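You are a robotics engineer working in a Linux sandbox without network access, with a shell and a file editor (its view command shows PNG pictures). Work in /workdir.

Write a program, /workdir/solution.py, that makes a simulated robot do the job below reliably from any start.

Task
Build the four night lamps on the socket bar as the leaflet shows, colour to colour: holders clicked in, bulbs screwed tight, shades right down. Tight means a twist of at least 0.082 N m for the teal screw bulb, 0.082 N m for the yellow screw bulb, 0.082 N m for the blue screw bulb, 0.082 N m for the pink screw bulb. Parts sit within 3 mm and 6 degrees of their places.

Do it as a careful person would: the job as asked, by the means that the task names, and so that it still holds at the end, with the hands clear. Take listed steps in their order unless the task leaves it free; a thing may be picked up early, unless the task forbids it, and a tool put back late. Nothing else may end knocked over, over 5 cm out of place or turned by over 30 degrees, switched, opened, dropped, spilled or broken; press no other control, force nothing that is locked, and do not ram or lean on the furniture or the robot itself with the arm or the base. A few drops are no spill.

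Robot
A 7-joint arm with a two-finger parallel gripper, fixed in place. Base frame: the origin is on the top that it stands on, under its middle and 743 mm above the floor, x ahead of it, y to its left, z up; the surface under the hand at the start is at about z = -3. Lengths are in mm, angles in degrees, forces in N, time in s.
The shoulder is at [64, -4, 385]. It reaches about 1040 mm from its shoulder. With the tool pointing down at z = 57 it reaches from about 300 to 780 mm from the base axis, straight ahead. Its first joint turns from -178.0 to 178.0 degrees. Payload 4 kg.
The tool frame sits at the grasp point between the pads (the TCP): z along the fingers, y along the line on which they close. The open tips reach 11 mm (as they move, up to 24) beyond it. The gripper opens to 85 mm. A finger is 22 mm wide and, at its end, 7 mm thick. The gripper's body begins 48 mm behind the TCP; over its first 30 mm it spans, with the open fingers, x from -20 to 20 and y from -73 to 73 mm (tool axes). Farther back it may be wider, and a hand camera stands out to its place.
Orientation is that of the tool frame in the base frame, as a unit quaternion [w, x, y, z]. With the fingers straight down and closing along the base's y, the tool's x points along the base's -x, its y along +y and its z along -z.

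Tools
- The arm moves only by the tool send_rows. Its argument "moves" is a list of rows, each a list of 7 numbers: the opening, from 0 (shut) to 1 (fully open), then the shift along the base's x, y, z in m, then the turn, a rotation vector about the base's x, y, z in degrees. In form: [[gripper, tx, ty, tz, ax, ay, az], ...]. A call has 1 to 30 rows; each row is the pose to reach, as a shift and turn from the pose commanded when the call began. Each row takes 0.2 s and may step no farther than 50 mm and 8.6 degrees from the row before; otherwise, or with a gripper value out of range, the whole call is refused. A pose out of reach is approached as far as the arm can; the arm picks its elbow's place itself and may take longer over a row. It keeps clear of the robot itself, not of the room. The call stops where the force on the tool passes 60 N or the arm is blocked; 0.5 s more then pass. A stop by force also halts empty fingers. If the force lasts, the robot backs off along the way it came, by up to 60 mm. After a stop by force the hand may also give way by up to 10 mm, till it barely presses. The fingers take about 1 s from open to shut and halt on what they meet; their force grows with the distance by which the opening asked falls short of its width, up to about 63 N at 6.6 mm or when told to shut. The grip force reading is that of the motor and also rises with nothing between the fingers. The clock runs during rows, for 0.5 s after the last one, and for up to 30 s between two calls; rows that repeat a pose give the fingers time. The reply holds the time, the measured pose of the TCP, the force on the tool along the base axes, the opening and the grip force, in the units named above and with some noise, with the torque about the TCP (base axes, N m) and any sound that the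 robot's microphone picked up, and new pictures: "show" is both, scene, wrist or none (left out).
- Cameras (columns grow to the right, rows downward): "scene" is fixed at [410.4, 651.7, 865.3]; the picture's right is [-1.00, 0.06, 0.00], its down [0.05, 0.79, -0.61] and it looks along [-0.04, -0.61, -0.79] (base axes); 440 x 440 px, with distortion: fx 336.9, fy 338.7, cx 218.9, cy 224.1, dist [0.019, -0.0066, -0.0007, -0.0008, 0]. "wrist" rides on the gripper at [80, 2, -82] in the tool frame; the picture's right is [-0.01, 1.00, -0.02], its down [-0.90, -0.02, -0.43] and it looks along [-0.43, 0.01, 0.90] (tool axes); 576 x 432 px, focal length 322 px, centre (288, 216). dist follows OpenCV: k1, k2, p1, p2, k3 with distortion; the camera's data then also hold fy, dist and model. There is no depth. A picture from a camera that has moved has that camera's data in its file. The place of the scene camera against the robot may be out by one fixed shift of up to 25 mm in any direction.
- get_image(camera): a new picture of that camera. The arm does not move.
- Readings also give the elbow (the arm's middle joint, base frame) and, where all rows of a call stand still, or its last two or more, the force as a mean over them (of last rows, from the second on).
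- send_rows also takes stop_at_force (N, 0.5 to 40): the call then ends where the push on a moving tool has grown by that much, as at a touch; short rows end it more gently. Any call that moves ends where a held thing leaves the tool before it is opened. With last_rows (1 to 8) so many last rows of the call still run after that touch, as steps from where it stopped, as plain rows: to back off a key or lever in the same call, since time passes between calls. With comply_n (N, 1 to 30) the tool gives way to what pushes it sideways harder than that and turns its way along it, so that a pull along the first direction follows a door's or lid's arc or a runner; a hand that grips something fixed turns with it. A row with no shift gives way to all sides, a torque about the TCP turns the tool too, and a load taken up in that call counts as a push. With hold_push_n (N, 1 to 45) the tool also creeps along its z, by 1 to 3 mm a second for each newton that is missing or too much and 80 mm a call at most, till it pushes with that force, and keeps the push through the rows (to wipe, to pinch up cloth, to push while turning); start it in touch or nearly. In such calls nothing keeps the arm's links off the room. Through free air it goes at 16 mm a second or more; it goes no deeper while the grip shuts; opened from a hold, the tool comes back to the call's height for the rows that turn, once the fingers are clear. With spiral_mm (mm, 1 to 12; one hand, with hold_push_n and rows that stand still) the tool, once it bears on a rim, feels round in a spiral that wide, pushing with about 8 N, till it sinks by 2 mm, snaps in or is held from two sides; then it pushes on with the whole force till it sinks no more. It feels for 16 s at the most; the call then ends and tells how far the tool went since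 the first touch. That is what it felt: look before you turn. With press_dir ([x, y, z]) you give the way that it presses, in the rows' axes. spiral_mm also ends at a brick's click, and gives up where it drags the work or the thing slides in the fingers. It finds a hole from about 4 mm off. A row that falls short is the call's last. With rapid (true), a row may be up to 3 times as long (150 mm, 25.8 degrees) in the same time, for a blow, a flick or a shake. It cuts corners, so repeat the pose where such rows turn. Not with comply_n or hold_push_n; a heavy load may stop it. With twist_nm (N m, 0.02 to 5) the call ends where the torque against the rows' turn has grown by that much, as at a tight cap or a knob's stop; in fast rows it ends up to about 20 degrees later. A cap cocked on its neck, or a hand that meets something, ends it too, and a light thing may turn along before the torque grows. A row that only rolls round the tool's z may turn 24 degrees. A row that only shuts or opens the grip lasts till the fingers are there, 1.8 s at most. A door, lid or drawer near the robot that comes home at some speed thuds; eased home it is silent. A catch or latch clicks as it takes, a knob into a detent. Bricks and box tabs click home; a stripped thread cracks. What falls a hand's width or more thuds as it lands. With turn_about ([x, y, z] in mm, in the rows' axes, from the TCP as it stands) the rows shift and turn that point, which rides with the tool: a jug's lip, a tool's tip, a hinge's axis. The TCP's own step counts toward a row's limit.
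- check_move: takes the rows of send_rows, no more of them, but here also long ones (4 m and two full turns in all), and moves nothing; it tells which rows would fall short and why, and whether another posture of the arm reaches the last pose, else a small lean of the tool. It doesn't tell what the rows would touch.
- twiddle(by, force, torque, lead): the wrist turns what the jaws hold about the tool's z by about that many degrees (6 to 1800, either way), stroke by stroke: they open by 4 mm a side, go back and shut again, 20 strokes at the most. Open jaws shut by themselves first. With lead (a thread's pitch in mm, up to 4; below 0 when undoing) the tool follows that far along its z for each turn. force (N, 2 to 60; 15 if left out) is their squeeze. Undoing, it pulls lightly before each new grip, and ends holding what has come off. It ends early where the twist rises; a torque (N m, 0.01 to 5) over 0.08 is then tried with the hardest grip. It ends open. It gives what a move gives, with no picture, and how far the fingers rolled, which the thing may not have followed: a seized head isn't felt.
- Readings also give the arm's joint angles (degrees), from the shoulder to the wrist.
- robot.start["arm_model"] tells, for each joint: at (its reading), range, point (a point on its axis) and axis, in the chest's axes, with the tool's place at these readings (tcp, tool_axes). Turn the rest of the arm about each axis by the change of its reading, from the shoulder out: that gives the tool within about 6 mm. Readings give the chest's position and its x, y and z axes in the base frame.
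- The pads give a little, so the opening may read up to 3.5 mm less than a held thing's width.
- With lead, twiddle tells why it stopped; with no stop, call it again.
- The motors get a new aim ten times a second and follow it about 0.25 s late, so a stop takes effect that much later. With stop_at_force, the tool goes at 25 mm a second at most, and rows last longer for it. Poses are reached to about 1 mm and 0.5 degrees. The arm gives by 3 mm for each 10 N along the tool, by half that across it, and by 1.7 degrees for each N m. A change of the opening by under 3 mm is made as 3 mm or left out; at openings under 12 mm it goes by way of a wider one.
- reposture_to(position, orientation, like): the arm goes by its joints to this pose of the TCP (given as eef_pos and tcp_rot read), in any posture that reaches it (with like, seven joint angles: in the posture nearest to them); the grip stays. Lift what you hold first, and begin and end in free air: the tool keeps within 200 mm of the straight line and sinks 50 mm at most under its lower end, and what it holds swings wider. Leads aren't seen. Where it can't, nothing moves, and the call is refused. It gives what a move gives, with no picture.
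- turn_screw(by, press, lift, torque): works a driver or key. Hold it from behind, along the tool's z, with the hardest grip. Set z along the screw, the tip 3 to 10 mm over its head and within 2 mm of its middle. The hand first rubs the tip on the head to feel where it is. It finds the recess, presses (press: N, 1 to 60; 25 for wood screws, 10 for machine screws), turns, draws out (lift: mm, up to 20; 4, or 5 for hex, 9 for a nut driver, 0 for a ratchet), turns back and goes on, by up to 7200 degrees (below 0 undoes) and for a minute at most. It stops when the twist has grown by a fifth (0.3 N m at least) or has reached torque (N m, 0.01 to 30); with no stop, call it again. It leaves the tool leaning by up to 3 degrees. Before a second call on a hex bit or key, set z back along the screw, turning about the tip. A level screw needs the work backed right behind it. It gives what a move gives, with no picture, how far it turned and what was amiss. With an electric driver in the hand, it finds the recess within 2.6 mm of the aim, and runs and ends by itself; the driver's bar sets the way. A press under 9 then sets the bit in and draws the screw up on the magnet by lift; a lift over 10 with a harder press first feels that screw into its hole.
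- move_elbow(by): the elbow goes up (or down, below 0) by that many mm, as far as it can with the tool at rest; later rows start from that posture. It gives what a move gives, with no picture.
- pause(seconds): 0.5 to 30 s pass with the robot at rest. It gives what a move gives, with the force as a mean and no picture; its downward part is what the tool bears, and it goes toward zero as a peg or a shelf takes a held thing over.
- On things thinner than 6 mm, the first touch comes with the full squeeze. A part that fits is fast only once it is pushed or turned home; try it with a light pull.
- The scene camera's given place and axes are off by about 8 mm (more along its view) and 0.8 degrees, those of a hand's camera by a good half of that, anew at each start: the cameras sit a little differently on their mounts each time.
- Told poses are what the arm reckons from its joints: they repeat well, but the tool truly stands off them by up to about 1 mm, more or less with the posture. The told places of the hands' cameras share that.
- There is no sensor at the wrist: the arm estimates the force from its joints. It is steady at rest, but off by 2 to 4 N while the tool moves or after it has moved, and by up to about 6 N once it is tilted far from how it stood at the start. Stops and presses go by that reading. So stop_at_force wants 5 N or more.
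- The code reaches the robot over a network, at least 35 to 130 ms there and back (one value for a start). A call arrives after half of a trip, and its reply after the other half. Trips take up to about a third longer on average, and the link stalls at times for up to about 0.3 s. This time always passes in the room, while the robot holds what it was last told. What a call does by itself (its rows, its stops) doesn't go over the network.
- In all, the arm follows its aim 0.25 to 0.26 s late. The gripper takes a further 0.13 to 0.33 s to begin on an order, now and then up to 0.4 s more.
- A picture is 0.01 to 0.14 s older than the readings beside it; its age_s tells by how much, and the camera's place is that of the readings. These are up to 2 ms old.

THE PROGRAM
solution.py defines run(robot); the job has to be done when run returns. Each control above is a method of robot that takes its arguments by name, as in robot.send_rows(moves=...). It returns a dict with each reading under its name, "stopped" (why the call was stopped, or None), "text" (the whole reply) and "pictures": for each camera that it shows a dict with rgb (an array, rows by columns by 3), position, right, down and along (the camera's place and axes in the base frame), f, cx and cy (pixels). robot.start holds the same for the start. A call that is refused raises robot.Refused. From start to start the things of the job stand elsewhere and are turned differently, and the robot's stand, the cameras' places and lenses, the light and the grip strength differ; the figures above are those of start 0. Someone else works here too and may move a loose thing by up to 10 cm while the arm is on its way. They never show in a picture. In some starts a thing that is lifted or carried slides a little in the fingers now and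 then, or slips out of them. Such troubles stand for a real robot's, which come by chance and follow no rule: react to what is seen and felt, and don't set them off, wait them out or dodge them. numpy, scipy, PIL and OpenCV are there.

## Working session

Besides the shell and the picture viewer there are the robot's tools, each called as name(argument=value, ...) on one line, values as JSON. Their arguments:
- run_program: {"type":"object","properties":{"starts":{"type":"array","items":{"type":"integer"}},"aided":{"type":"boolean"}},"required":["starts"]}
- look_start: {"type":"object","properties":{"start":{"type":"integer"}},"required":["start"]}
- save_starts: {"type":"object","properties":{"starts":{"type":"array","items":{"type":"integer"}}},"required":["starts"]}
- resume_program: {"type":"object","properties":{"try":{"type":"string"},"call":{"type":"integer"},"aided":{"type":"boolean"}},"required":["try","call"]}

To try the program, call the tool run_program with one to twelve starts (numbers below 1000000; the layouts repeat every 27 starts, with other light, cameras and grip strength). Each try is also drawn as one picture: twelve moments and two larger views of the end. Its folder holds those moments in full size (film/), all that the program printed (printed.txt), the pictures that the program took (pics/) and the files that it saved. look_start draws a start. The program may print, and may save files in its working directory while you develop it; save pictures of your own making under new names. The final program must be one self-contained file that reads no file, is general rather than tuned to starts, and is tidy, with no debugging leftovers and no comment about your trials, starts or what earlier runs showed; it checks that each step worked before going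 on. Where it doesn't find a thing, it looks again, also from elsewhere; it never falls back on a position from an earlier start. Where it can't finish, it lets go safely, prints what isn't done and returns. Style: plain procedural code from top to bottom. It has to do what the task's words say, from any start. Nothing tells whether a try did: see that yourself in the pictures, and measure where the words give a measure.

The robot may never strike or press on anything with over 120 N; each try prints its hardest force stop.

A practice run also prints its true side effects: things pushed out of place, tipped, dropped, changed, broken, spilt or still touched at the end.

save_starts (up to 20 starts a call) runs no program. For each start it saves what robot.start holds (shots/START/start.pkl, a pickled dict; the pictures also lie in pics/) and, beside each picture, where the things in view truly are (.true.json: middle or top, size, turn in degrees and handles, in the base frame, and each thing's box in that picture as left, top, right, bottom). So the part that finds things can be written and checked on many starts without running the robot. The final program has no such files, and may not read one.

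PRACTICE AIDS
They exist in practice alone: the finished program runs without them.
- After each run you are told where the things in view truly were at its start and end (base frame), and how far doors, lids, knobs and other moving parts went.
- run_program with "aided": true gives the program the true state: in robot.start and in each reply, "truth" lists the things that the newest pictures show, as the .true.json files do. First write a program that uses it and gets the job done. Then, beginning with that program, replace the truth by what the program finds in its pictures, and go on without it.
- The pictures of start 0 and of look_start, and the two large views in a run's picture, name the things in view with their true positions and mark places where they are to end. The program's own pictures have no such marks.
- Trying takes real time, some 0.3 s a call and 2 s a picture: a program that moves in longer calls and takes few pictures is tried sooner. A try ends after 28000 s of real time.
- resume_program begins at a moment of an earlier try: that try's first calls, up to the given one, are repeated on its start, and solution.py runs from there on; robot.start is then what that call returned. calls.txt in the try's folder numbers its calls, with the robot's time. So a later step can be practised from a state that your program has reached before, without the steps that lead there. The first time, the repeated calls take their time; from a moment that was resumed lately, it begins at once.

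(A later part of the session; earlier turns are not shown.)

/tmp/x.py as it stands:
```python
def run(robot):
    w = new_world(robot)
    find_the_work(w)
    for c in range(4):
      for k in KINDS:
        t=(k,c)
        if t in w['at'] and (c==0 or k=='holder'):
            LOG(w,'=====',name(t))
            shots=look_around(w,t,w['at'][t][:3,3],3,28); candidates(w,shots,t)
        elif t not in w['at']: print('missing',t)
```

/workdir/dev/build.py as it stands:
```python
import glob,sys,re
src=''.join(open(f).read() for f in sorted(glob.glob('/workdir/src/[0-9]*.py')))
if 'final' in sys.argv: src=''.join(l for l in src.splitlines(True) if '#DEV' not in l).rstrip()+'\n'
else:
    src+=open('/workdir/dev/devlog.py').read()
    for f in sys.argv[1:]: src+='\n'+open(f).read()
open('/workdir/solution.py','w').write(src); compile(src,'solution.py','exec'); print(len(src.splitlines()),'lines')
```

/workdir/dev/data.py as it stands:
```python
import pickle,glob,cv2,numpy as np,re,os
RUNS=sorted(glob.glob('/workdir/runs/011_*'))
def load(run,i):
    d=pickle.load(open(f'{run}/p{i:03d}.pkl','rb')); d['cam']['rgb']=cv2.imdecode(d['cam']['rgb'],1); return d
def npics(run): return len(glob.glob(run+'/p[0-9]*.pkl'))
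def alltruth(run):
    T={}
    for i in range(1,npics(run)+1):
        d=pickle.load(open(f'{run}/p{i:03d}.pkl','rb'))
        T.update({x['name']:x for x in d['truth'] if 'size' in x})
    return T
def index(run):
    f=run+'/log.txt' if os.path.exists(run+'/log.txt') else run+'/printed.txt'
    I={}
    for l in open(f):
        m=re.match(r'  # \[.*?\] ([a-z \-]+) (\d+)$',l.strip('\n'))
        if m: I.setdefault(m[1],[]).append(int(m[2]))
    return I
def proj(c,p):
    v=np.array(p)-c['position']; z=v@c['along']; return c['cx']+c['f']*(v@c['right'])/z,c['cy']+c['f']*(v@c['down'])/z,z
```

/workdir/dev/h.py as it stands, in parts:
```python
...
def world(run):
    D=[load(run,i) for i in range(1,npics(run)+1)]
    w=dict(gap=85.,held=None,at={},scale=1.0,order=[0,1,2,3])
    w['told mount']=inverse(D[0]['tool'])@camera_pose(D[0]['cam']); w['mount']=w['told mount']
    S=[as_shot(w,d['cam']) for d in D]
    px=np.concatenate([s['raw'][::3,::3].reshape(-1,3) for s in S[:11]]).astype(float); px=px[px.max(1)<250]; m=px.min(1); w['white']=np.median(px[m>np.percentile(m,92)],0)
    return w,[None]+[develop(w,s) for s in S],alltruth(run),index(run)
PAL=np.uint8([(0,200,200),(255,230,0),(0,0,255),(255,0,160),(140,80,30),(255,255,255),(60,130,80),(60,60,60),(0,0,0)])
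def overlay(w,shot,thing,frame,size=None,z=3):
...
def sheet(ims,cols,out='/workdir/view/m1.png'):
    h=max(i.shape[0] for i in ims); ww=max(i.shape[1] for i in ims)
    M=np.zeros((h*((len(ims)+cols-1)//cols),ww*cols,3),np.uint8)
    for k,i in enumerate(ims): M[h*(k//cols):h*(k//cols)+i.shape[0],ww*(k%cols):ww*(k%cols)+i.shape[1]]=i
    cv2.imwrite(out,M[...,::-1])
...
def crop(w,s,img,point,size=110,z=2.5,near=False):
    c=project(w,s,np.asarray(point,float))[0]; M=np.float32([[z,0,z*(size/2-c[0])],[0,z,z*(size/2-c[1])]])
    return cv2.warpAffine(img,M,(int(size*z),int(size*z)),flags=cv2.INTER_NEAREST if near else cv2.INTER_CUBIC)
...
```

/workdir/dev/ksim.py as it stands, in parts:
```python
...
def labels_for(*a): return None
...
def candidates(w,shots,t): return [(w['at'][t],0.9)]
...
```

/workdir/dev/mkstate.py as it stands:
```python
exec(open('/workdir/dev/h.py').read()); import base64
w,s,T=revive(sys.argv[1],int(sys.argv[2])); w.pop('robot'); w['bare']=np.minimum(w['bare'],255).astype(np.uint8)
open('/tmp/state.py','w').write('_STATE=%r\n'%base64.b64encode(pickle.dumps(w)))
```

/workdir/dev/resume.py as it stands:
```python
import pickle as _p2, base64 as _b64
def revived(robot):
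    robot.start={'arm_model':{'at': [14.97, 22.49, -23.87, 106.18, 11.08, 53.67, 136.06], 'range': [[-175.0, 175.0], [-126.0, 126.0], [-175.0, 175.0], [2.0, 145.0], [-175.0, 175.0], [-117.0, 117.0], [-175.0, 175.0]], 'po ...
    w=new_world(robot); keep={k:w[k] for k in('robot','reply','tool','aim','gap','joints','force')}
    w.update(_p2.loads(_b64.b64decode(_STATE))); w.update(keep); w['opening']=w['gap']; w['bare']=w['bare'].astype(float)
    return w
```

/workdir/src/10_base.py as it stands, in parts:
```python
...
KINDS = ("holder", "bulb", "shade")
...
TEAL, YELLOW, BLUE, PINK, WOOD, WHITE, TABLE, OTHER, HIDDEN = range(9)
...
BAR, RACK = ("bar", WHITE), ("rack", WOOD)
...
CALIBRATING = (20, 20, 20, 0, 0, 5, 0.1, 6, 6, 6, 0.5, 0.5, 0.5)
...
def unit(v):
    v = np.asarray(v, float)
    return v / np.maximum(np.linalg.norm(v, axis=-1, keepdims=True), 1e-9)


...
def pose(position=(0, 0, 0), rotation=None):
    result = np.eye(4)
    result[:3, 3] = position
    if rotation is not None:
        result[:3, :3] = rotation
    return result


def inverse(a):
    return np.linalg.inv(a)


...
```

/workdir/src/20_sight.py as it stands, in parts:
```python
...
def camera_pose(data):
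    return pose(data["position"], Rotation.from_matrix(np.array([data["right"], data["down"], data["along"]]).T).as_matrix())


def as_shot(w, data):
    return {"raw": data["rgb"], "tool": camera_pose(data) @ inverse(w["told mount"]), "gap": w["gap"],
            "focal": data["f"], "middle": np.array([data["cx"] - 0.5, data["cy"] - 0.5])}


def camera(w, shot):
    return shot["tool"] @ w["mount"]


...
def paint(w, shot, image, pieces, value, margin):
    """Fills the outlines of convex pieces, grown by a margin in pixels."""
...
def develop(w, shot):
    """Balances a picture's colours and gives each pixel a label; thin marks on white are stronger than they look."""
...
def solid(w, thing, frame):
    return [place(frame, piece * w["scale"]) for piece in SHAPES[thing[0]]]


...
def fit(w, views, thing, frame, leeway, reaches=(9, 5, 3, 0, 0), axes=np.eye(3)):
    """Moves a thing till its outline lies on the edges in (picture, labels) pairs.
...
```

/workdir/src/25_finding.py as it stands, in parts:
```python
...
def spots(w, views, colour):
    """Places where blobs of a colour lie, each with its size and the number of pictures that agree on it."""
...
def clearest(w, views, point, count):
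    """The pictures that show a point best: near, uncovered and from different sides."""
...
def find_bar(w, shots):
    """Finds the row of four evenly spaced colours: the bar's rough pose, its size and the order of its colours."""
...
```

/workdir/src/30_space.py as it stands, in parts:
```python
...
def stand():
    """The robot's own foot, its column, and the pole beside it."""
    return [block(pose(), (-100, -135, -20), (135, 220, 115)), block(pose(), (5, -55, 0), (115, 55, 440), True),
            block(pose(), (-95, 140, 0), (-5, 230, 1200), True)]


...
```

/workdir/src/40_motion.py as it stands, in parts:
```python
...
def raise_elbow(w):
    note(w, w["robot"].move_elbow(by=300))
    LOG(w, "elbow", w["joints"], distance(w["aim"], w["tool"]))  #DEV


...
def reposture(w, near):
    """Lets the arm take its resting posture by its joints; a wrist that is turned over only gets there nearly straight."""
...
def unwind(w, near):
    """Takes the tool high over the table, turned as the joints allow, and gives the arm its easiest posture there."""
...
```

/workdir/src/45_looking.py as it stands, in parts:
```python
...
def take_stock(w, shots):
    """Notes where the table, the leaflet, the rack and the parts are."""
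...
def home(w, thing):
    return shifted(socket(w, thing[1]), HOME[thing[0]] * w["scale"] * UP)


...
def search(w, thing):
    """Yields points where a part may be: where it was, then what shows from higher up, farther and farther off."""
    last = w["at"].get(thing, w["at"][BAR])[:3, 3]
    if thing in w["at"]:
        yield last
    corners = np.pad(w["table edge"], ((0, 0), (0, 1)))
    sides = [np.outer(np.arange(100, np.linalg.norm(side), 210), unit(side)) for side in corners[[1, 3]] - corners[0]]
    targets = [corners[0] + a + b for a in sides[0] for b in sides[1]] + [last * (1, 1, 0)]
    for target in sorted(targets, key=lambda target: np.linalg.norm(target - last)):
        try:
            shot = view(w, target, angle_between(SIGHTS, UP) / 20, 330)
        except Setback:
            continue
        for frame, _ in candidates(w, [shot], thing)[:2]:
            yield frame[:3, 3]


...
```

run_program(starts=[1013,1012,1007], aided=true)

```text
start 1013: the program crashed; ended at 5 s after 2 calls; force stops 0; side effects: none; picture: runs/025_start1013/film.png
truly, at the start (base frame, mm): socket bar middle [231.0, 184.0, 6.0], turned -90.0 degrees; teal mini shade middle [298.0, -335.0, 22.0], turned -33.0 degrees; yellow mini shade middle [182.0, -104.0, 30.0], turned -100.0 degrees; blue mini shade middle [180.0, -317.0, 22.0], turned -105.0 degrees; pink mini shade middle [307.0, -126.0, 30.0], turned 31.0 degrees; teal plug-in holder middle [212.0, 454.0, 26.0], turned -92.0 degrees; teal screw bulb middle [307.0, 564.0, 12.0], turned -67.0 degrees; yellow plug-in holder middle [406.0, 406.0, 11.0], turned -31.0 degrees; blue plug-in holder middle [154.0, 456.0, 26.0], turned -92.0 degrees; blue screw bulb middle [385.0, 567.0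, 4.0], turned 123.0 degrees; pink plug-in holder middle [271.0, 452.0, 26.0], turned -92.0 degrees; pink screw bulb middle [227.0, 607.0, 4.0], turned 24.0 degrees; night lamp leaflet middle [453.0, 164.0, 115.0], turned -91.0 degrees; bulb board middle [243.0, 492.0, 4.0], turned -92.0 degrees
truly, at the end (base frame, mm): socket bar middle [231.0, 184.0, 6.0], turned -90.0 degrees; teal mini shade middle [298.0, -335.0, 22.0], turned -33.0 degrees; yellow mini shade middle [182.0, -104.0, 30.0], turned -100.0 degrees; blue mini shade middle [180.0, -317.0, 22.0], turned -105.0 degrees; pink mini shade middle [307.0, -126.0, 30.0], turned 31.0 degrees; teal plug-in holder middle [212.0, 454.0, 26.0], turned -92.0 degrees; teal screw bulb middle [307.0, 564.0, 12.0], turned -67.0 degrees; yellow plug-in holder middle [406.0, 406.0, 11.0], turned -31.0 degrees; yellow screw bulb middle [157.0, 536.0, 26.0], turned -111.0 degrees; blue plug-in holder middle [154.0, 456.0, 26.0], turned -92.0 degrees; blue screw bulb middle [385.0, 567.0, 4.0], turned 123.0 degrees; pink plug-in holder middle [271.0, 452.0, 26.0], turned -92.0 degrees; pink screw bulb middle [227.0, 607.0, 4.0], turned 24.0 degrees; bulb board middle [243.0, 492.0, 4.0], turned -92.0 degrees
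Traceback (most recent call last):
  File "solution.py", line 1907, in run
    find_the_work(w)
    ~~~~~~~~~~~~~^^^
  File "solution.py", line 1832, in find_the_work
    get_bearings(w, variation)
    ~~~~~~~~~~~~^^^^^^^^^^^^^^
  File "solution.py", line 1151, in get_bearings
    shots = survey(w, variation)
  File "solution.py", line 1132, in survey
    shots.append(picture(w))
                 ~~~~~~~^^^
  File "solution.py", line 1081, in picture
    KEEP(w, reply)  #DEV
    ~~~~^^^^^^^^^^
  File "solution.py", line 1888, in KEEP
    _pk.dump(dict(cam=c,truth=reply.get('truth'),tool=w['tool'],gap=w['gap'],time=w['reply']['time_s'],state={k:v for k,v in w.items() if k not in('robot','reply','truth','bare')}),open('p%03d.pkl'%_N[0],'wb'))
    ~~~~~~~~^^^^^^^^^^^^^^^^^^^^^^^^^^^^^^^^^^^^^^^^^^^^^^^^^^^^^^^^^^^^^^^^^^^^^^^^^^^^^^^^^^^^^^^^^^^^^^^^^^^^^^^^^^^^^^^^^^^^^^^^^^^^^^^^^^^^^^^^^^^^^^^^^^^^^^^^^^^^^^^^^^^^^^^^^^^^^^^^^^^^^^^^^^^^^^^^^^^^^^
_pickle.PicklingError: Can't pickle <class '<run_path>.Setback'>: import of module '<run_path>' failed

start 1012: the program crashed; ended at 6 s after 2 calls; force stops 0; side effects: none; picture: runs/025_start1012/film.png
truly, at the start (base frame, mm): socket bar middle [287.0, 90.0, 16.0], turned -102.0 degrees; teal mini shade middle [273.0, -395.0, 32.0], turned -23.0 degrees; yellow mini shade middle [221.0, -172.0, 42.0], turned -103.0 degrees; blue mini shade middle [124.0, -335.0, 37.0], turned 75.0 degrees; pink mini shade middle [345.0, -230.0, 42.0], turned 126.0 degrees; teal plug-in holder middle [329.0, 368.0, 37.0], turned -99.0 degrees; teal screw bulb middle [446.0, 516.0, 13.0], turned -133.0 degrees; yellow plug-in holder middle [453.0, 349.0, 37.0], turned 81.0 degrees; yellow screw bulb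 middle [280.0, 462.0, 38.0], turned 126.0 degrees; blue plug-in holder middle [267.0, 378.0, 37.0], turned -99.0 degrees; blue screw bulb middle [519.0, 507.0, 13.0], turned 71.0 degrees; pink plug-in holder middle [391.0, 358.0, 37.0], turned -99.0 degrees; pink screw bulb middle [323.0, 537.0, 13.0], turned -150.0 degrees; night lamp leaflet middle [556.0, 62.0, 140.0], turned -99.0 degrees; shade board middle [266.0, -232.0, 5.0], turned -99.0 degrees
truly, at the end (base frame, mm): socket bar middle [287.0, 90.0, 16.0], turned -102.0 degrees; teal mini shade middle [273.0, -395.0, 32.0], turned -23.0 degrees; yellow mini shade middle [221.0, -172.0, 42.0], turned -103.0 degrees; blue mini shade middle [124.0, -335.0, 37.0], turned 75.0 degrees; pink mini shade middle [345.0, -230.0, 42.0], turned 126.0 degrees; teal plug-in holder middle [329.0, 368.0, 37.0], turned -99.0 degrees; teal screw bulb middle [446.0, 516.0, 13.0], turned -133.0 degrees; yellow plug-in holder middle [453.0, 349.0, 37.0], turned 81.0 degrees; yellow screw bulb middle [280.0, 462.0, 38.0], turned 126.0 degrees; blue plug-in holder middle [267.0, 378.0, 37.0], turned -99.0 degrees; blue screw bulb middle [519.0, 507.0, 13.0], turned 71.0 degrees; pink plug-in holder middle [391.0, 358.0, 37.0], turned -99.0 degrees; pink screw bulb middle [323.0, 537.0, 13.0], turned -150.0 degrees; bulb board middle [367.0, 405.0, 14.0], turned -99.0 degrees
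Traceback (most recent call last):
  File "solution.py", line 1907, in run
    find_the_work(w)
    ~~~~~~~~~~~~~^^^
  File "solution.py", line 1832, in find_the_work
    get_bearings(w, variation)
    ~~~~~~~~~~~~^^^^^^^^^^^^^^
  File "solution.py", line 1151, in get_bearings
    shots = survey(w, variation)
  File "solution.py", line 1132, in survey
    shots.append(picture(w))
                 ~~~~~~~^^^
  File "solution.py", line 1081, in picture
    KEEP(w, reply)  #DEV
    ~~~~^^^^^^^^^^
  File "solution.py", line 1888, in KEEP
    _pk.dump(dict(cam=c,truth=reply.get('truth'),tool=w['tool'],gap=w['gap'],time=w['reply']['time_s'],state={k:v for k,v in w.items() if k not in('robot','reply','truth','bare')}),open('p%03d.pkl'%_N[0],'wb'))
    ~~~~~~~~^^^^^^^^^^^^^^^^^^^^^^^^^^^^^^^^^^^^^^^^^^^^^^^^^^^^^^^^^^^^^^^^^^^^^^^^^^^^^^^^^^^^^^^^^^^^^^^^^^^^^^^^^^^^^^^^^^^^^^^^^^^^^^^^^^^^^^^^^^^^^^^^^^^^^^^^^^^^^^^^^^^^^^^^^^^^^^^^^^^^^^^^^^^^^^^^^^^^^^
_pickle.PicklingError: Can't pickle <class '<run_path>.Setback'>: import of module '<run_path>' failed

start 1007: the program crashed; ended at 5 s after 2 calls; force stops 0; side effects: none; picture: runs/025_start1007/film.png
truly, at the start (base frame, mm): socket bar middle [270.0, 190.0, 9.0], turned -103.0 degrees; teal mini shade middle [327.0, -118.0, 34.0], turned 82.0 degrees; yellow mini shade middle [175.0, -86.0, 34.0], turned -104.0 degrees; blue mini shade middle [160.0, -305.0, 25.0], turned -116.0 degrees; pink mini shade middle [301.0, -251.0, 34.0], turned -13.0 degrees; teal plug-in holder middle [300.0, 454.0, 29.0], turned -100.0 degrees; teal screw bulb middle [381.0, 612.0, 6.0], turned 39.0 degrees; yellow plug-in holder middle [488.0, 427.0, 13.0], turned -75.0 degrees; yellow screw bulb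 middle [253.0, 547.0, 30.0], turned 26.0 degrees; blue plug-in holder middle [239.0, 465.0, 29.0], turned -100.0 degrees; blue screw bulb middle [510.0, 510.0, 6.0], turned 99.0 degrees; pink plug-in holder middle [360.0, 444.0, 29.0], turned -100.0 degrees; pink screw bulb middle [314.0, 537.0, 30.0], turned -121.0 degrees; bulb board middle [337.0, 490.0, 6.0], turned -100.0 degrees
truly, at the end (base frame, mm): socket bar middle [270.0, 190.0, 9.0], turned -103.0 degrees; teal mini shade middle [327.0, -118.0, 34.0], turned 82.0 degrees; yellow mini shade middle [175.0, -86.0, 34.0], turned -104.0 degrees; blue mini shade middle [160.0, -305.0, 25.0], turned -116.0 degrees; pink mini shade middle [301.0, -251.0, 34.0], turned -13.0 degrees; teal plug-in holder middle [300.0, 454.0, 29.0], turned -100.0 degrees; teal screw bulb middle [381.0, 612.0, 6.0], turned 39.0 degrees; yellow plug-in holder middle [488.0, 427.0, 13.0], turned -75.0 degrees; yellow screw bulb middle [253.0, 547.0, 30.0], turned 26.0 degrees; blue plug-in holder middle [239.0, 465.0, 29.0], turned -100.0 degrees; blue screw bulb middle [510.0, 510.0, 6.0], turned 99.0 degrees; pink plug-in holder middle [360.0, 444.0, 29.0], turned -100.0 degrees; pink screw bulb middle [314.0, 537.0, 30.0], turned -121.0 degrees; bulb board middle [337.0, 490.0, 6.0], turned -100.0 degrees
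Traceback (most recent call last):
  File "solution.py", line 1907, in run
    find_the_work(w)
    ~~~~~~~~~~~~~^^^
  File "solution.py", line 1832, in find_the_work
    get_bearings(w, variation)
    ~~~~~~~~~~~~^^^^^^^^^^^^^^
  File "solution.py", line 1151, in get_bearings
    shots = survey(w, variation)
  File "solution.py", line 1132, in survey
    shots.append(picture(w))
                 ~~~~~~~^^^
  File "solution.py", line 1081, in picture
    KEEP(w, reply)  #DEV
    ~~~~^^^^^^^^^^
  File "solution.py", line 1888, in KEEP
    _pk.dump(dict(cam=c,truth=reply.get('truth'),tool=w['tool'],gap=w['gap'],time=w['reply']['time_s'],state={k:v for k,v in w.items() if k not in('robot','reply','truth','bare')}),open('p%03d.pkl'%_N[0],'wb'))
    ~~~~~~~~^^^^^^^^^^^^^^^^^^^^^^^^^^^^^^^^^^^^^^^^^^^^^^^^^^^^^^^^^^^^^^^^^^^^^^^^^^^^^^^^^^^^^^^^^^^^^^^^^^^^^^^^^^^^^^^^^^^^^^^^^^^^^^^^^^^^^^^^^^^^^^^^^^^^^^^^^^^^^^^^^^^^^^^^^^^^^^^^^^^^^^^^^^^^^^^^^^^^^^
_pickle.PicklingError: Can't pickle <class '<run_path>.Setback'>: import of module '<run_path>' failed
```

```bash
cd /workdir && sed -i "s/('robot','reply','truth','bare')/('robot','reply','truth','bare','setbacks')/" dev/devlog.py && cat > dev/replay.py <<'EOF'
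exec(open('/workdir/dev/h.py').read())
import json
def replayed(run):
    F=sorted(glob.glob('/workdir/runs/%s/pics/*_wrist.json'%run))
    D=[]
    for f in F:
        d=json.load(open(f)); d['rgb']=cv2.imread(f[:-4]+'png')[...,::-1].copy(); D.append(d)
    d0=load('/workdir/runs/022_start68',1)
    w=dict(gap=85.,held=None,at={},scale=1.0,table=0.,fixtures=stand())
    w['told mount']=inverse(d0['tool'])@camera_pose(d0['cam']); w['mount']=w['told mount']
    S=[as_shot(w,d) for d in D[1:]]; shots=S[:11]
    pixels = np.vstack([shot["raw"][::3, ::3].reshape(-1, 3) for shot in shots])
    pixels = pixels[pixels.max(axis=1) < 250]
    w["white"] = np.median(pixels[pixels.min(axis=1) >= np.percentile(pixels.min(axis=1), 92)], axis=0)
    views = [(shot, develop(w, shot)["labels"]) for shot in S]
    bar, w["scale"], w["order"] = find_bar(w, shots)
    w["at"][BAR] = bar = fit(w, views[:11], BAR, bar, CALIBRATING, (14, 8, 4, 0, 0))[0]
    w["at"][BAR], agreement = fit(w, views[:16], BAR, bar, CALIBRATING, (12, 10, 8, 6, 4, 0, 0))
    print('calib',agreement,w['scale'],w['white'])
    take_stock(w, shots)
    return w,S,[f.split('/')[-1][:3] for f in F[1:]]
EOF
cat > /tmp/t.py <<'EOF'
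exec(open('/workdir/dev/replay.py').read())
w,S,N=replayed('024_start1013'); print(list(enumerate(N))[16:40])
for t,f in w['at'].items(): print(t,f[:3,3],f[2,2].round(2))
VERB=True
t=('holder',0)
k=N.index('101') if '101' in N else 28
ims=[]
for a in (k,k+3):
    c=candidates(w,S[a:a+3],t)
for s in S[k:k+3]:
    ims.append(cv2.resize(s['raw'],(432,324)))
for s in S[k:k+3]:
    ims.append(cv2.resize(PAL[labels_for(w,s,t)],(432,324)))
sheet(ims,3)
EOF
python3 /tmp/t.py
```

```text
calib 0.9050595772828954 0.9485215956800148 [203. 196. 201.]
[(16, '044'), (17, '047'), (18, '050'), (19, '054'), (20, '057'), (21, '072'), (22, '075'), (23, '081'), (24, '087'), (25, '090'), (26, '104'), (27, '115'), (28, '117'), (29, '120'), (30, '122'), (31, '125'), (32, '128'), (33, '130'), (34, '132'), (35, '134'), (36, '138'), (37, '140'), (38, '142'), (39, '145')]
('bar', 5) [230.49 185.08  20.45] 1.0
('rack', 4) [243.21 492.91  -9.91] 1.0
('shade', 3) [ 305.37 -125.98   29.07] 1.0
('shade', 2) [ 179.57 -317.8    22.22] 1.0
('shade', 1) [ 180.77 -103.06   28.57] 1.0
('shade', 0) [ 296.88 -335.66   20.75] 1.0
('holder', 3) [269.71 451.72  32.39] 1.0
('holder', 2) [152.65 456.76  31.09] 1.0
('holder', 1) [406.8  398.27   7.04] -0.16
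('holder', 0) [211.8  454.83  30.46] 1.0
('bulb', 3) [221.   604.43   3.27] 0.25
('bulb', 2) [388.86 561.28   3.49] 0.49
('bulb', 1) [156.56 536.31  35.71] 1.0
('bulb', 0) [298.99 563.45  13.42] 0.39
   # candidates ('holder', 0) [(0.41, [207.0, 470.0, 26.0])]
   # candidates ('holder', 0) []
```

View /workdir/view/m1.png

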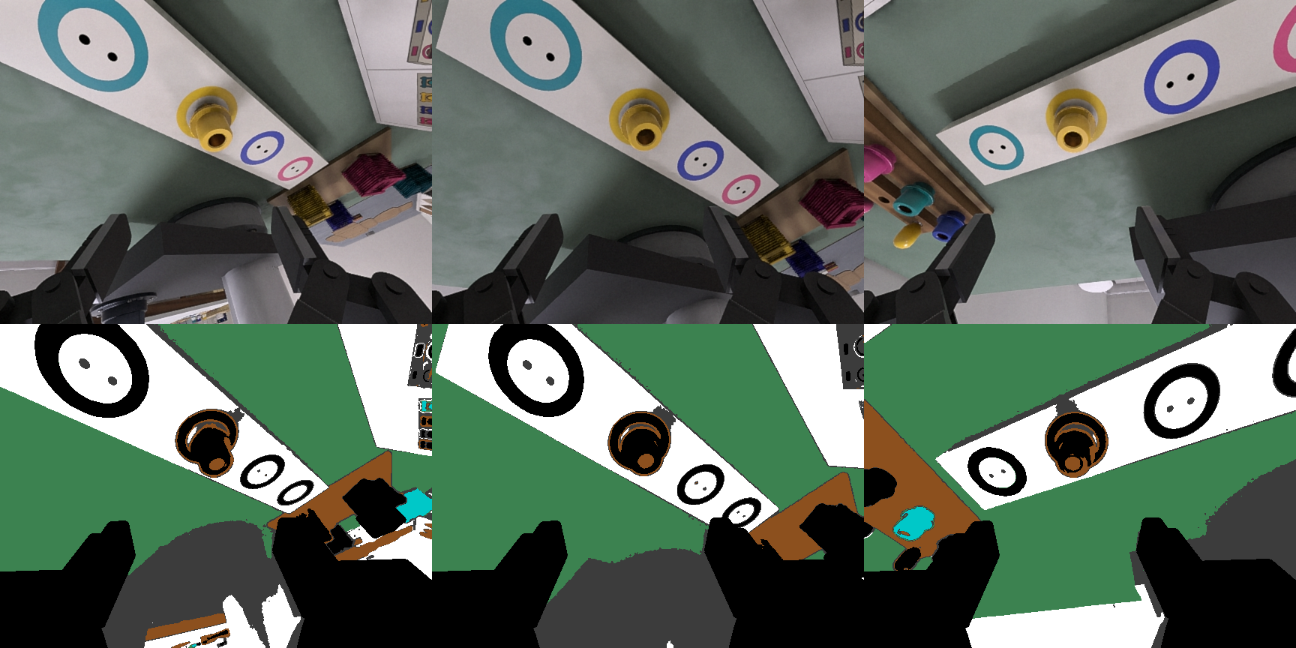

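```bash
cd /workdir && cat > /tmp/t.py <<'EOF'
exec(open('/workdir/dev/replay.py').read())
w,S,N=replayed('024_start1013')
VERB=True
t=('holder',0)
k=31
ims=[]
for a in (k,k+3,k+4):
    views=[(s,labels_for(w,s,t)) for s in S[a:a+3]]
    print([(p.round(),round(sz),round(su,2)) for p,sz,su in spots(w,views,0)][:5])
    c=candidates(w,S[a:a+3],t)
for a in range(33,40): print(a); candidates(w,S[a:a+1],t)
for s in S[k:k+3]:
    ims.append(cv2.resize(s['raw'],(432,324)))
for s in S[k:k+3]:
    ims.append(cv2.resize(PAL[labels_for(w,s,t)],(432,324)))
sheet(ims,3)
print(w['table edge'])
EOF
python3 /tmp/t.py
```

```text
calib 0.9050595772828954 0.9485215956800148 [203. 196. 201.]
[(array([703., 206.,  14.]), 14, np.float64(1.0)), (array([576., 136.,  14.]), 14, np.float64(1.0))]
   # candidates ('holder', 0) []
[(array([200., 496.,  14.]), 35, np.float64(1.0))]
   # candidates ('holder', 0) [(0.35, [208.0, 471.0, 26.0])]
[(array([212., 455.,  34.]), 31, np.float64(1.82))]
   # candidates ('holder', 0) [(0.55, [212.0, 455.0, 33.0])]
33
   # candidates ('holder', 0) []
34
   # candidates ('holder', 0) []
35
   # candidates ('holder', 0) [(0.35, [208.0, 471.0, 26.0])]
36
   # candidates ('holder', 0) []
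37
   # candidates ('holder', 0) [(0.43, [211.0, 451.0, 30.0])]
38
   # candidates ('holder', 0) [(0.49, [203.0, 447.0, 28.0])]
39
   # candidates ('holder', 0) [(0.3, [202.0, 449.0, 17.0])]
[[-215.73 -425.84]
 [ 602.24 -460.34]
 [ 655.08  792.62]
 [-162.89  827.11]]
```

View /workdir/view/m1.png

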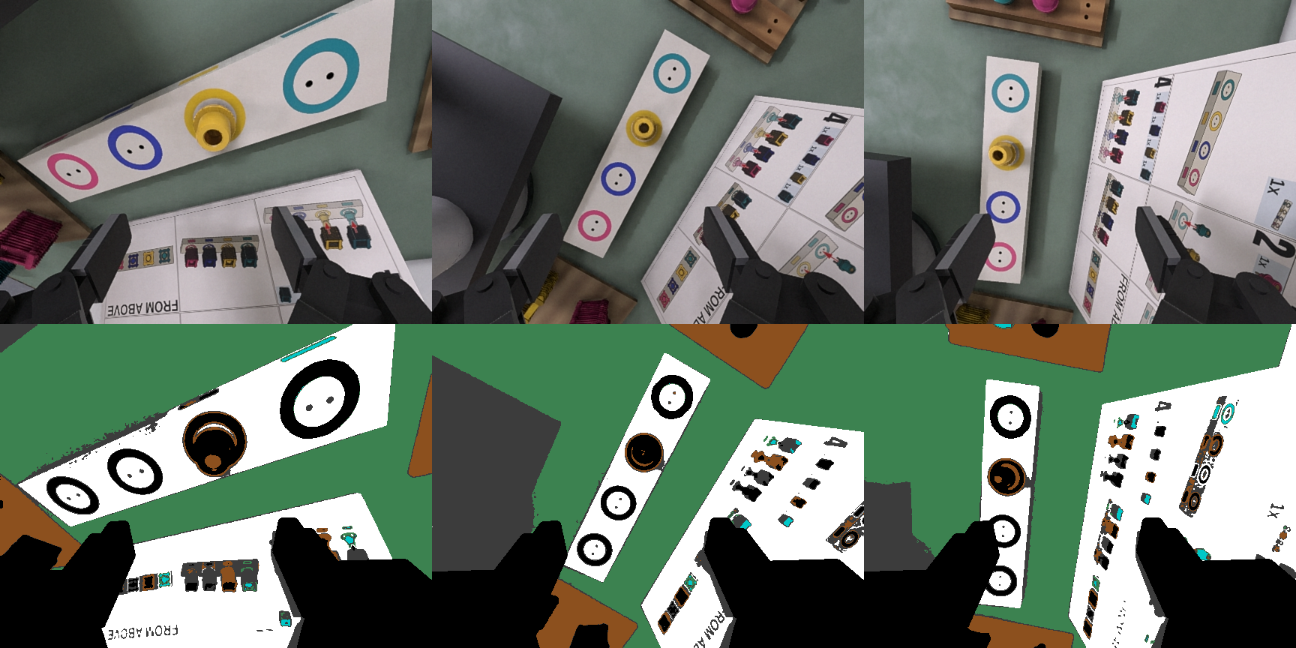

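```bash
cd /workdir && cat > /tmp/t.py <<'EOF'
exec(open('/workdir/dev/replay.py').read())
VERB=False
w,S,N=replayed('024_start1013')
VERB=True
for t in list(w['at']):
    if t[0] in ('holder','bulb'): w['at'].pop(t)
for c in range(4):
    for k in ('holder','bulb'): candidates(w,S[:11],(k,c))
t=('holder',0)
views=[(s,labels_for(w,s,t)) for s in S[:11]]
print([(p.round(),round(sz),round(su,2)) for p,sz,su in spots(w,views,0)][:8])
ims=[]
p=np.array([212,454,34.])
for s,l in clearest(w,views,p,4):
    ims.append(overlay(w,s,t,pose(p),70,4))
for s,l in clearest(w,views,p,4):
    ims.append(crop(w,s,PAL[l],p,70,4,True))
sheet(ims,4)
EOF
python3 /tmp/t.py; python3 dev/build.py /tmp/x.py
```

```text
calib 0.9050595772828954 0.9485215956800148 [203. 196. 201.]
   # candidates ('holder', 0) [(0.54, [212.0, 455.0, 30.0]), (0.54, [299.0, 560.0, 8.0])]
   # candidates ('bulb', 0) [(0.41, [212.0, 451.0, 36.0]), (0.76, [299.0, 563.0, 13.0])]
   # candidates ('holder', 1) [(0.63, [407.0, 398.0, 7.0]), (0.4, [157.0, 543.0, 24.0])]
   # candidates ('bulb', 1) [(0.53, [408.0, 399.0, 10.0]), (0.79, [157.0, 536.0, 36.0]), (0.34, [405.0, 391.0, 10.0])]
   # candidates ('holder', 2) [(0.65, [153.0, 457.0, 31.0]), (0.46, [392.0, 563.0, 10.0])]
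   # candidates ('bulb', 2) [(0.36, [151.0, 461.0, 32.0]), (0.79, [389.0, 561.0, 3.0])]
   # candidates ('holder', 3) [(0.75, [270.0, 452.0, 32.0]), (0.44, [219.0, 608.0, 7.0])]
   # candidates ('bulb', 3) [(0.5, [271.0, 453.0, 34.0]), (0.78, [221.0, 604.0, 3.0]), (0.0, [604.0, 64.0, 14.0])]
[(array([212., 454.,  30.]), 27, np.float64(6.76)), (array([298., 565.,  14.]), 25, np.float64(5.88))]
1914 lines
```

View /workdir/view/m1.png

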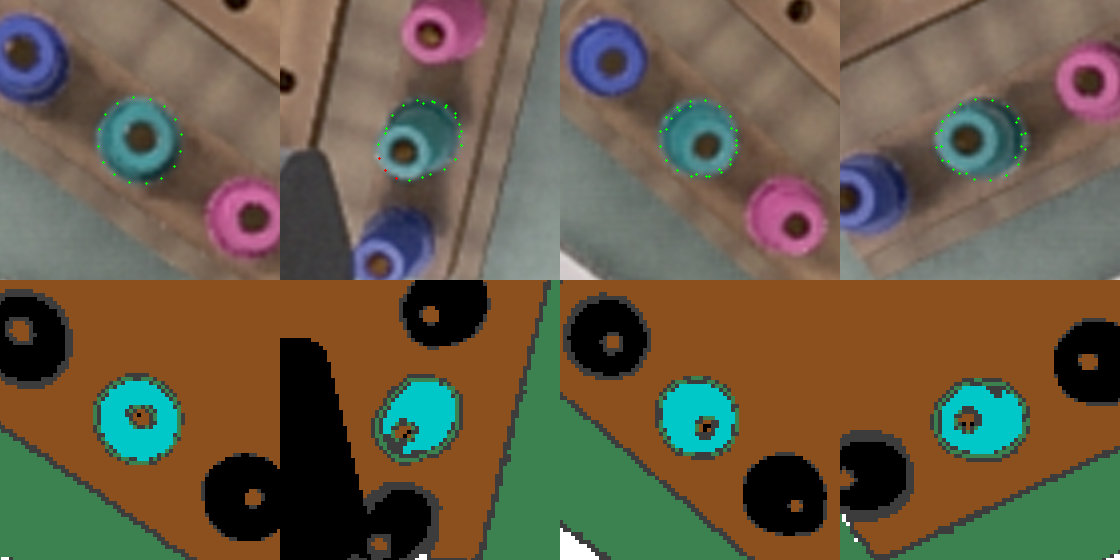

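run_program(starts=[1013], aided=true)

```text
start 1013: the program ran to its end; ended at 160 s after 86 calls; force stops 0; side effects: none; picture: runs/026_start1013/film.png
truly, at the start (base frame, mm): socket bar middle [231.0, 184.0, 6.0], turned -90.0 degrees; teal mini shade middle [298.0, -335.0, 22.0], turned -33.0 degrees; yellow mini shade middle [182.0, -104.0, 30.0], turned -100.0 degrees; blue mini shade middle [180.0, -317.0, 22.0], turned -105.0 degrees; pink mini shade middle [307.0, -126.0, 30.0], turned 31.0 degrees; teal plug-in holder middle [212.0, 454.0, 26.0], turned -92.0 degrees; teal screw bulb middle [307.0, 564.0, 12.0], turned -67.0 degrees; yellow plug-in holder middle [406.0, 406.0, 11.0], turned -31.0 degrees; blue plug-in holder middle [154.0, 456.0, 26.0], turned -92.0 degrees; blue screw bulb middle [385.0, 567.0, 4.0], turned 123.0 degrees; pink plug-in holder middle [271.0, 452.0, 26.0], turned -92.0 degrees; pink screw bulb middle [227.0, 607.0, 4.0], turned 24.0 degrees; night lamp leaflet middle [453.0, 164.0, 115.0], turned -91.0 degrees; bulb board middle [243.0, 492.0, 4.0], turned -92.0 degrees
truly, at the end (base frame, mm): socket bar middle [231.0, 184.0, 6.0], turned -90.0 degrees; teal mini shade middle [298.0, -335.0, 22.0], turned -33.0 degrees; yellow mini shade middle [182.0, -104.0, 30.0], turned -100.0 degrees; blue mini shade middle [180.0, -317.0, 22.0], turned -105.0 degrees; pink mini shade middle [307.0, -126.0, 30.0], turned 31.0 degrees; teal plug-in holder middle [212.0, 454.0, 26.0], turned -92.0 degrees; teal screw bulb middle [307.0, 564.0, 12.0], turned -67.0 degrees; yellow plug-in holder middle [406.0, 406.0, 11.0], turned -31.0 degrees; yellow screw bulb middle [157.0, 536.0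, 26.0], turned -111.0 degrees; blue plug-in holder middle [154.0, 456.0, 26.0], turned -92.0 degrees; blue screw bulb middle [385.0, 567.0, 4.0], turned 123.0 degrees; pink plug-in holder middle [271.0, 452.0, 26.0], turned -92.0 degrees; pink screw bulb middle [227.0, 607.0, 4.0], turned 24.0 degrees; bulb board middle [243.0, 492.0, 4.0], turned -92.0 degrees; night lamp leaflet middle [453.0, 164.0, 115.0], turned -91.0 degrees
```

```bash
cd /workdir && grep "candidates ('\(holder\|bulb\)', 0\|=====" runs/026_start1013/log.txt | sed 's/  */ /g' | cut -c1-150 | head -12; cat > /tmp/t.py <<'EOF'
exec(open('/workdir/dev/replay.py').read())
w,S,N=replayed('024_start1013')
out=[]
for i,s in enumerate(S):
    if i<26: continue
    c=camera(w,s); d=s['tool'][:3,:3]@unit((-0.25,0,1)); r=(30-c[2,3])/d[2]
    out.append('%d:(%d,%d)r%d'%(i,*(c[:2,3]+r*d[:2]),r))
print(' '.join(out))
t=('holder',1); w['at'][t]=home(w,t)
f,a=fit(w,[(s,labels_for(w,s,t)) for s in S[27:29]],t,w['at'][t],(1,1,5,.3,.3,0)); print(a,(f-home(w,t))[:3,3])
VERB=True
candidates(w,S[29:32],t)
ims=[overlay(w,s,t,f,100,2.6) for s in S[27:32]]+[crop(w,s,PAL[labels_for(w,s,t)],f[:3,3],100,2.6,True) for s in S[27:32]]
sheet(ims,5)
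s=S[27]; hue,st,li=cv2.split(cv2.cvtColor(cv2.GaussianBlur(s["rgb"], (0, 0), 0.8), cv2.COLOR_RGB2HSV))
m=np.zeros(hue.shape,np.uint8); paint(w,s,m,solid(w,t,f),1,0); m=cv2.erode(m,np.ones((5,5)))>0
print('yellow',np.percentile(hue[m],[5,25,50,75,95]),np.percentile(st[m],[5,25,50,75,95]))
EOF
python3 /tmp/t.py
```

```text
 # [26|20|3|p11] candidates ('holder', 0) [(0.52, [212.0, 456.0, 25.0]), (0.56, [300.0, 561.0, 6.0])]
 # [26|21|4|p11] candidates ('bulb', 0) [(0.46, [213.0, 451.0, 32.0])]
 # [52|38|7|p16] candidates ('holder', 0) [(0.54, [299.0, 561.0, 8.0])]
 # [52|39|8|p16] candidates ('bulb', 0) [(0.42, [213.0, 452.0, 34.0])]
 # [52|39|8|p16] ===== teal holder
 # [74|52|9|p19] candidates ('holder', 0) [(0.34, [300.0, 559.0, 7.0])]
 # [74|52|9|p19] ===== teal bulb
 # [93|64|10|p22] candidates ('bulb', 0) [(0.21, [216.0, 453.0, 34.0])]
 # [93|64|10|p22] ===== teal shade
 # [119|82|14|p25] ===== yellow holder
 # [138|94|15|p28] ===== blue holder
 # [149|101|16|p31] ===== pink holder
calib 0.9050595772828954 0.9485215956800148 [203. 196. 201.]
26:(230,225)r143 27:(230,237)r178 28:(227,233)r175 29:(228,234)r176 30:(234,235)r176 31:(226,224)r177 32:(217,233)r300 33:(323,289)r300 34:(216,240)r151 35:(235,226)r150 36:(208,229)r151 37:(282,565)r142 38:(306,570)r145 39:(305,551)r147 40:(320,573)r121 41:(294,608)r118 42:(271,565)r118 43:(285,584)r115 44:(330,587)r118 45:(329,551)r118 46:(304,573)r300 47:(311,571)r148 48:(287,571)r148 49:(304,557)r153 50:(321,582)r122 51:(282,600)r121 52:(272,563)r120 53:(282,585)r114 54:(328,588)r118 55:(326,552)r118 56:(350,500)r300 57:(307,570)r150 58:(286,570)r151 59:(301,558)r156 60:(353,714)r299 61:(133,519)r297 62:(137,723)r300 63:(549,495)r300 64:(329,293)r300 65:(549,705)r297 66:(124,309)r297 67:(542,288)r298 68:(-88,501)r300 69:(-79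,712)r300 70:(-96,300)r301 71:(316,82)r300 72:(115,105)r293 73:(533,80)r298 74:(-115,72)r291 75:(328,-144)r300 76:(118,-153)r292 77:(537,-153)r300 78:(-111,-140)r296 79:(315,-359)r299 80:(100,-351)r300 81:(528,-363)r300 82:(-93,-342)r296 83:(154,463)r170 84:(148,463)r167 85:(143,454)r166
0.38606290309162283 [-0.27  0.58  1.03]
   # candidates ('holder', 1) [(0.57, [231.0, 232.0, 39.0])]
yellow [28.28 40.42 41.68 42.44 43.11] [0.36 0.5  0.63 0.68 0.86]
```

View /workdir/view/m1.png

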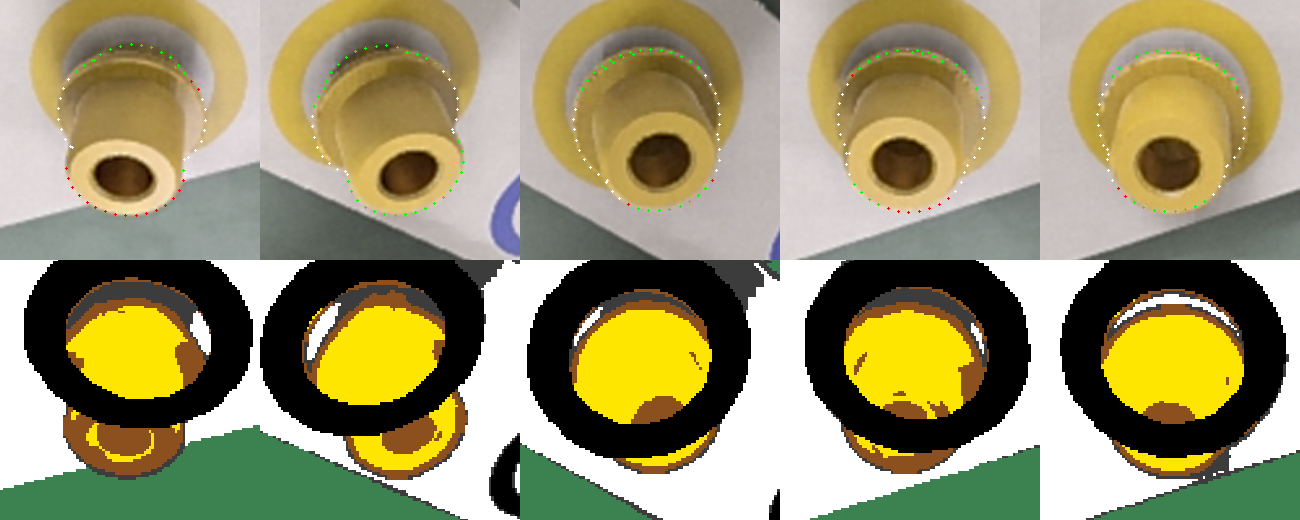

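```bash
cd /workdir && cat > /tmp/t2.py <<'EOF'
exec(open('/workdir/dev/replay.py').read())
import io,contextlib
from multiprocessing import Pool
def one(run):
    try:
        with contextlib.redirect_stdout(io.StringIO()): w,S,N=replayed(run)
    except Exception as e: return run+' '+repr(e)
    W=[];Y=[]
    for s in S[:16]:
        hsv=cv2.cvtColor(cv2.GaussianBlur(s["rgb"], (0, 0), 0.8), cv2.COLOR_RGB2HSV)
        m=np.zeros(hsv.shape[:2],np.uint8); paint(w,s,m,solid(w,RACK,w['at'][RACK]),1,3)
        for t,f in w['at'].items():
            if t[0] in KINDS: paint(w,s,m,solid(w,t,f),0,5)
        W.append(hsv[(m>0)&np.isin(s['labels'],(WOOD,YELLOW,OTHER))&(hsv[...,1]>0.36)&(hsv[...,0]<70)])
        m[:]=0
        for k in ('holder','bulb'):
            if (k,1) in w['at']: paint(w,s,m,solid(w,(k,1),w['at'][k,1]),1,0)
        m=cv2.erode(m,np.ones((3,3))); Y.append(hsv[(m>0)&(s['labels']!=HIDDEN)&(hsv[...,1]>0.36)])
    W=np.vstack(W);Y=np.vstack(Y)
    return '%s wood hue %s sat %s | yellow hue %s sat %s'%(run[-4:],np.percentile(W[:,0],[50,95,99]).round(),np.percentile(W[:,1],[50,95]).round(2),np.percentile(Y[:,0],[10,50]).round(),np.percentile(Y[:,1],[10,50]).round(2))
with Pool(6) as p: print('\n'.join(p.map(one,[r.split('/')[-1] for r in sorted(glob.glob('/workdir/runs/02[34]_*'))])))
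EOF
OMP_NUM_THREADS=1 python3 /tmp/t2.py; cat > /tmp/x.py <<'EOF'
def run(robot):
    print(robot.start['joint angles'], robot.start['elbow'], robot.start['eef_pos'])
    w=revived(robot)
    try: unwind(w,w['aim'])
    except Setback as e: print(e, w['reply']['text'][:900])
    raise_elbow(w); print(w['reply']['text'][:300], w['joints'])
    reposture(w,w['aim']); print(w['joints'])
EOF
python3 dev/mkstate.py 026_start1013 31 && python3 dev/build.py /tmp/state.py dev/resume.py /tmp/x.py
```

```text
1000 wood hue [22. 28. 33.] sat [0.44 0.57] | yellow hue [38. 44.] sat [0.65 0.8 ]
1001 wood hue [27. 32. 36.] sat [0.45 0.59] | yellow hue [46. 48.] sat [0.61 0.75]
1002 wood hue [34. 39. 45.] sat [0.45 0.64] | yellow hue [47. 50.] sat [0.69 0.86]
1003 wood hue [26. 31. 35.] sat [0.45 0.55] | yellow hue [44. 48.] sat [0.64 0.75]
1004 wood hue [29. 34. 40.] sat [0.51 0.65] | yellow hue [42. 44.] sat [0.62 0.76]
1005 wood hue [29. 34. 39.] sat [0.48 0.64] | yellow hue [48. 49.] sat [0.64 0.77]
1006 wood hue [29. 34. 40.] sat [0.48 0.61] | yellow hue [44. 46.] sat [0.63 0.81]
1007 wood hue [26. 31. 37.] sat [0.46 0.56] | yellow hue [42. 47.] sat [0.61 0.73]
1008 wood hue [24. 30. 36.] sat [0.49 0.62] | yellow hue [41. 45.] sat [0.68 0.8 ]
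1009 wood hue [31. 37. 40.] sat [0.46 0.59] | yellow hue [43. 48.] sat [0.64 0.74]
1010 wood hue [28. 34. 38.] sat [0.45 0.6 ] | yellow hue [45. 47.] sat [0.63 0.8 ]
1011 wood hue [25. 31. 37.] sat [0.45 0.56] | yellow hue [44. 46.] sat [0.63 0.78]
1012 wood hue [28. 34. 36.] sat [0.45 0.57] | yellow hue [42. 45.] sat [0.64 0.77]
1013 wood hue [29. 34. 40.] sat [0.45 0.56] | yellow hue [42. 44.] sat [0.52 0.65]
1014 wood hue [28. 34. 37.] sat [0.45 0.56] | yellow hue [46. 49.] sat [0.59 0.7 ]
1015 wood hue [30. 34. 38.] sat [0.43 0.56] | yellow hue [42. 46.] sat [0.66 0.78]
1016 wood hue [30. 35. 39.] sat [0.46 0.58] | yellow hue [44. 46.] sat [0.62 0.75]
1017 wood hue [31. 36. 41.] sat [0.51 0.67] | yellow hue [45. 47.] sat [0.65 0.82]
1018 wood hue [30. 34. 36.] sat [0.46 0.58] | yellow hue [43. 45.] sat [0.59 0.71]
1019 wood hue [28. 33. 38.] sat [0.45 0.56] | yellow hue [41. 44.] sat [0.59 0.73]
1020 wood hue [26. 32. 36.] sat [0.44 0.55] | yellow hue [45. 47.] sat [0.6  0.72]
1021 wood hue [30. 36. 40.] sat [0.46 0.58] | yellow hue [44. 48.] sat [0.57 0.7 ]
1022 wood hue [31. 36. 40.] sat [0.46 0.59] | yellow hue [46. 49.] sat [0.64 0.8 ]
1023 wood hue [26. 32. 35.] sat [0.47 0.61] | yellow hue [44. 45.] sat [0.61 0.74]
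1920 lines
```

resume_program(try="024_start1013", call=230, aided=true)

```text
start 1013: the program ran to its end; ended at 427 s after 4 calls; force stops 0; side effects: none; picture: runs/027_start1013/film.png
truly, at the start (base frame, mm): socket bar middle [231.0, 184.0, 6.0], turned -90.0 degrees; teal mini shade middle [298.0, -335.0, 22.0], turned -33.0 degrees; yellow mini shade middle [182.0, -104.0, 30.0], turned -100.0 degrees; blue mini shade middle [180.0, -317.0, 22.0], turned -105.0 degrees; pink mini shade middle [307.0, -126.0, 30.0], turned 31.0 degrees; teal plug-in holder middle [212.0, 454.0, 26.0], turned -92.0 degrees; teal screw bulb middle [307.0, 564.0, 12.0], turned -67.0 degrees; yellow plug-in holder middle [406.0, 406.0, 11.0], turned -31.0 degrees; blue plug-in holder middle [154.0, 456.0, 26.0], turned -92.0 degrees; blue screw bulb middle [385.0, 567.0, 4.0], turned 123.0 degrees; pink plug-in holder middle [271.0, 452.0, 26.0], turned -92.0 degrees; pink screw bulb middle [227.0, 607.0, 4.0], turned 24.0 degrees; night lamp leaflet middle [453.0, 164.0, 115.0], turned -91.0 degrees; bulb board middle [243.0, 492.0, 4.0], turned -92.0 degrees
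truly, at the end (base frame, mm): socket bar middle [231.0, 185.0, 6.0], turned -90.0 degrees; teal mini shade middle [373.0, -364.0, 22.0], turned -33.0 degrees; yellow mini shade middle [182.0, -104.0, 30.0], turned -100.0 degrees; blue mini shade middle [180.0, -317.0, 22.0], turned -105.0 degrees; pink mini shade middle [307.0, -126.0, 30.0], turned 31.0 degrees; teal plug-in holder middle [212.0, 454.0, 26.0], turned -92.0 degrees; teal screw bulb middle [307.0, 564.0, 12.0], turned -67.0 degrees; yellow plug-in holder middle [230.0, 231.0, 31.0], turned -90.0 degrees; yellow screw bulb middle [157.0, 536.0, 26.0], turned -111.0 degrees; blue plug-in holder middle [154.0, 456.0, 26.0], turned -92.0 degrees; blue screw bulb middle [385.0, 567.0, 4.0], turned 123.0 degrees; pink plug-in holder middle [271.0, 452.0, 26.0], turned -92.0 degrees; pink screw bulb middle [227.0, 607.0, 4.0], turned 24.0 degrees; night lamp leaflet middle [453.0, 164.0, 115.0], turned -91.0 degrees; bulb board middle [243.0, 492.0, 4.0], turned -92.0 degrees
[108.5, 34.4, 90.4, 109.3, 133.7, -64.8, -133.3] [-6.0, 234.0, 727.9] [339.1, 332.4, 339.2]
the arm did not get there (out of reach) time_s: 413.7
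eef_pos: [358.9, 356.3, 339.3]
tcp_rot: [-0.073, 0.892, 0.417, 0.159]
force: [-0.6, -0.5, -0.2]
wrist_torque: [0.28, 0.05, 0.03]
finger_gap: 85.2
gripper_force: 0.0
joint angles: [108.5, 33.9, 88.6, 110.9, 128.3, -57.7, -130.6]
elbow: [-4.9, 230.9, 731.0]
out of reach, approached as far as the arm can: row 10 (row 10: the arm would meet the robot's body; short by 24.0 mm and 0.0 degrees)
joints allow a turn about the tool's z of: [60.0, 0.0]
chest position: [-0.1, -0.1, 385.0]
chest axes: [[1.0, 0.0, 0.0], [0.0, 1.0, 0.0], [0.0, 0.0, 1.0]]
time_s: 414.6
eef_pos: [359.5, 356.6, 339.5]
tcp_rot: [-0.072, 0.892, 0.417, 0.159]
force: [-0.5, -0.5, -0.2]
wrist_torque: [0.28, 0.06, 0.05]
finger_gap: 85.2
gripper_force: 0.0
joint angles: [108.3, 34.0, 88.5, 110.7, 128.4, -57.9, -130.7]
elbow: [-5.1, 231.9, 730.0]
out of reach, approached as fa [108.3, 34.0, 88.5, 110.7, 128.4, -57.9, -130.7]
[50.9, 7.8, 1.4, 115.2, -0.6, 37.2, 0.7]
```

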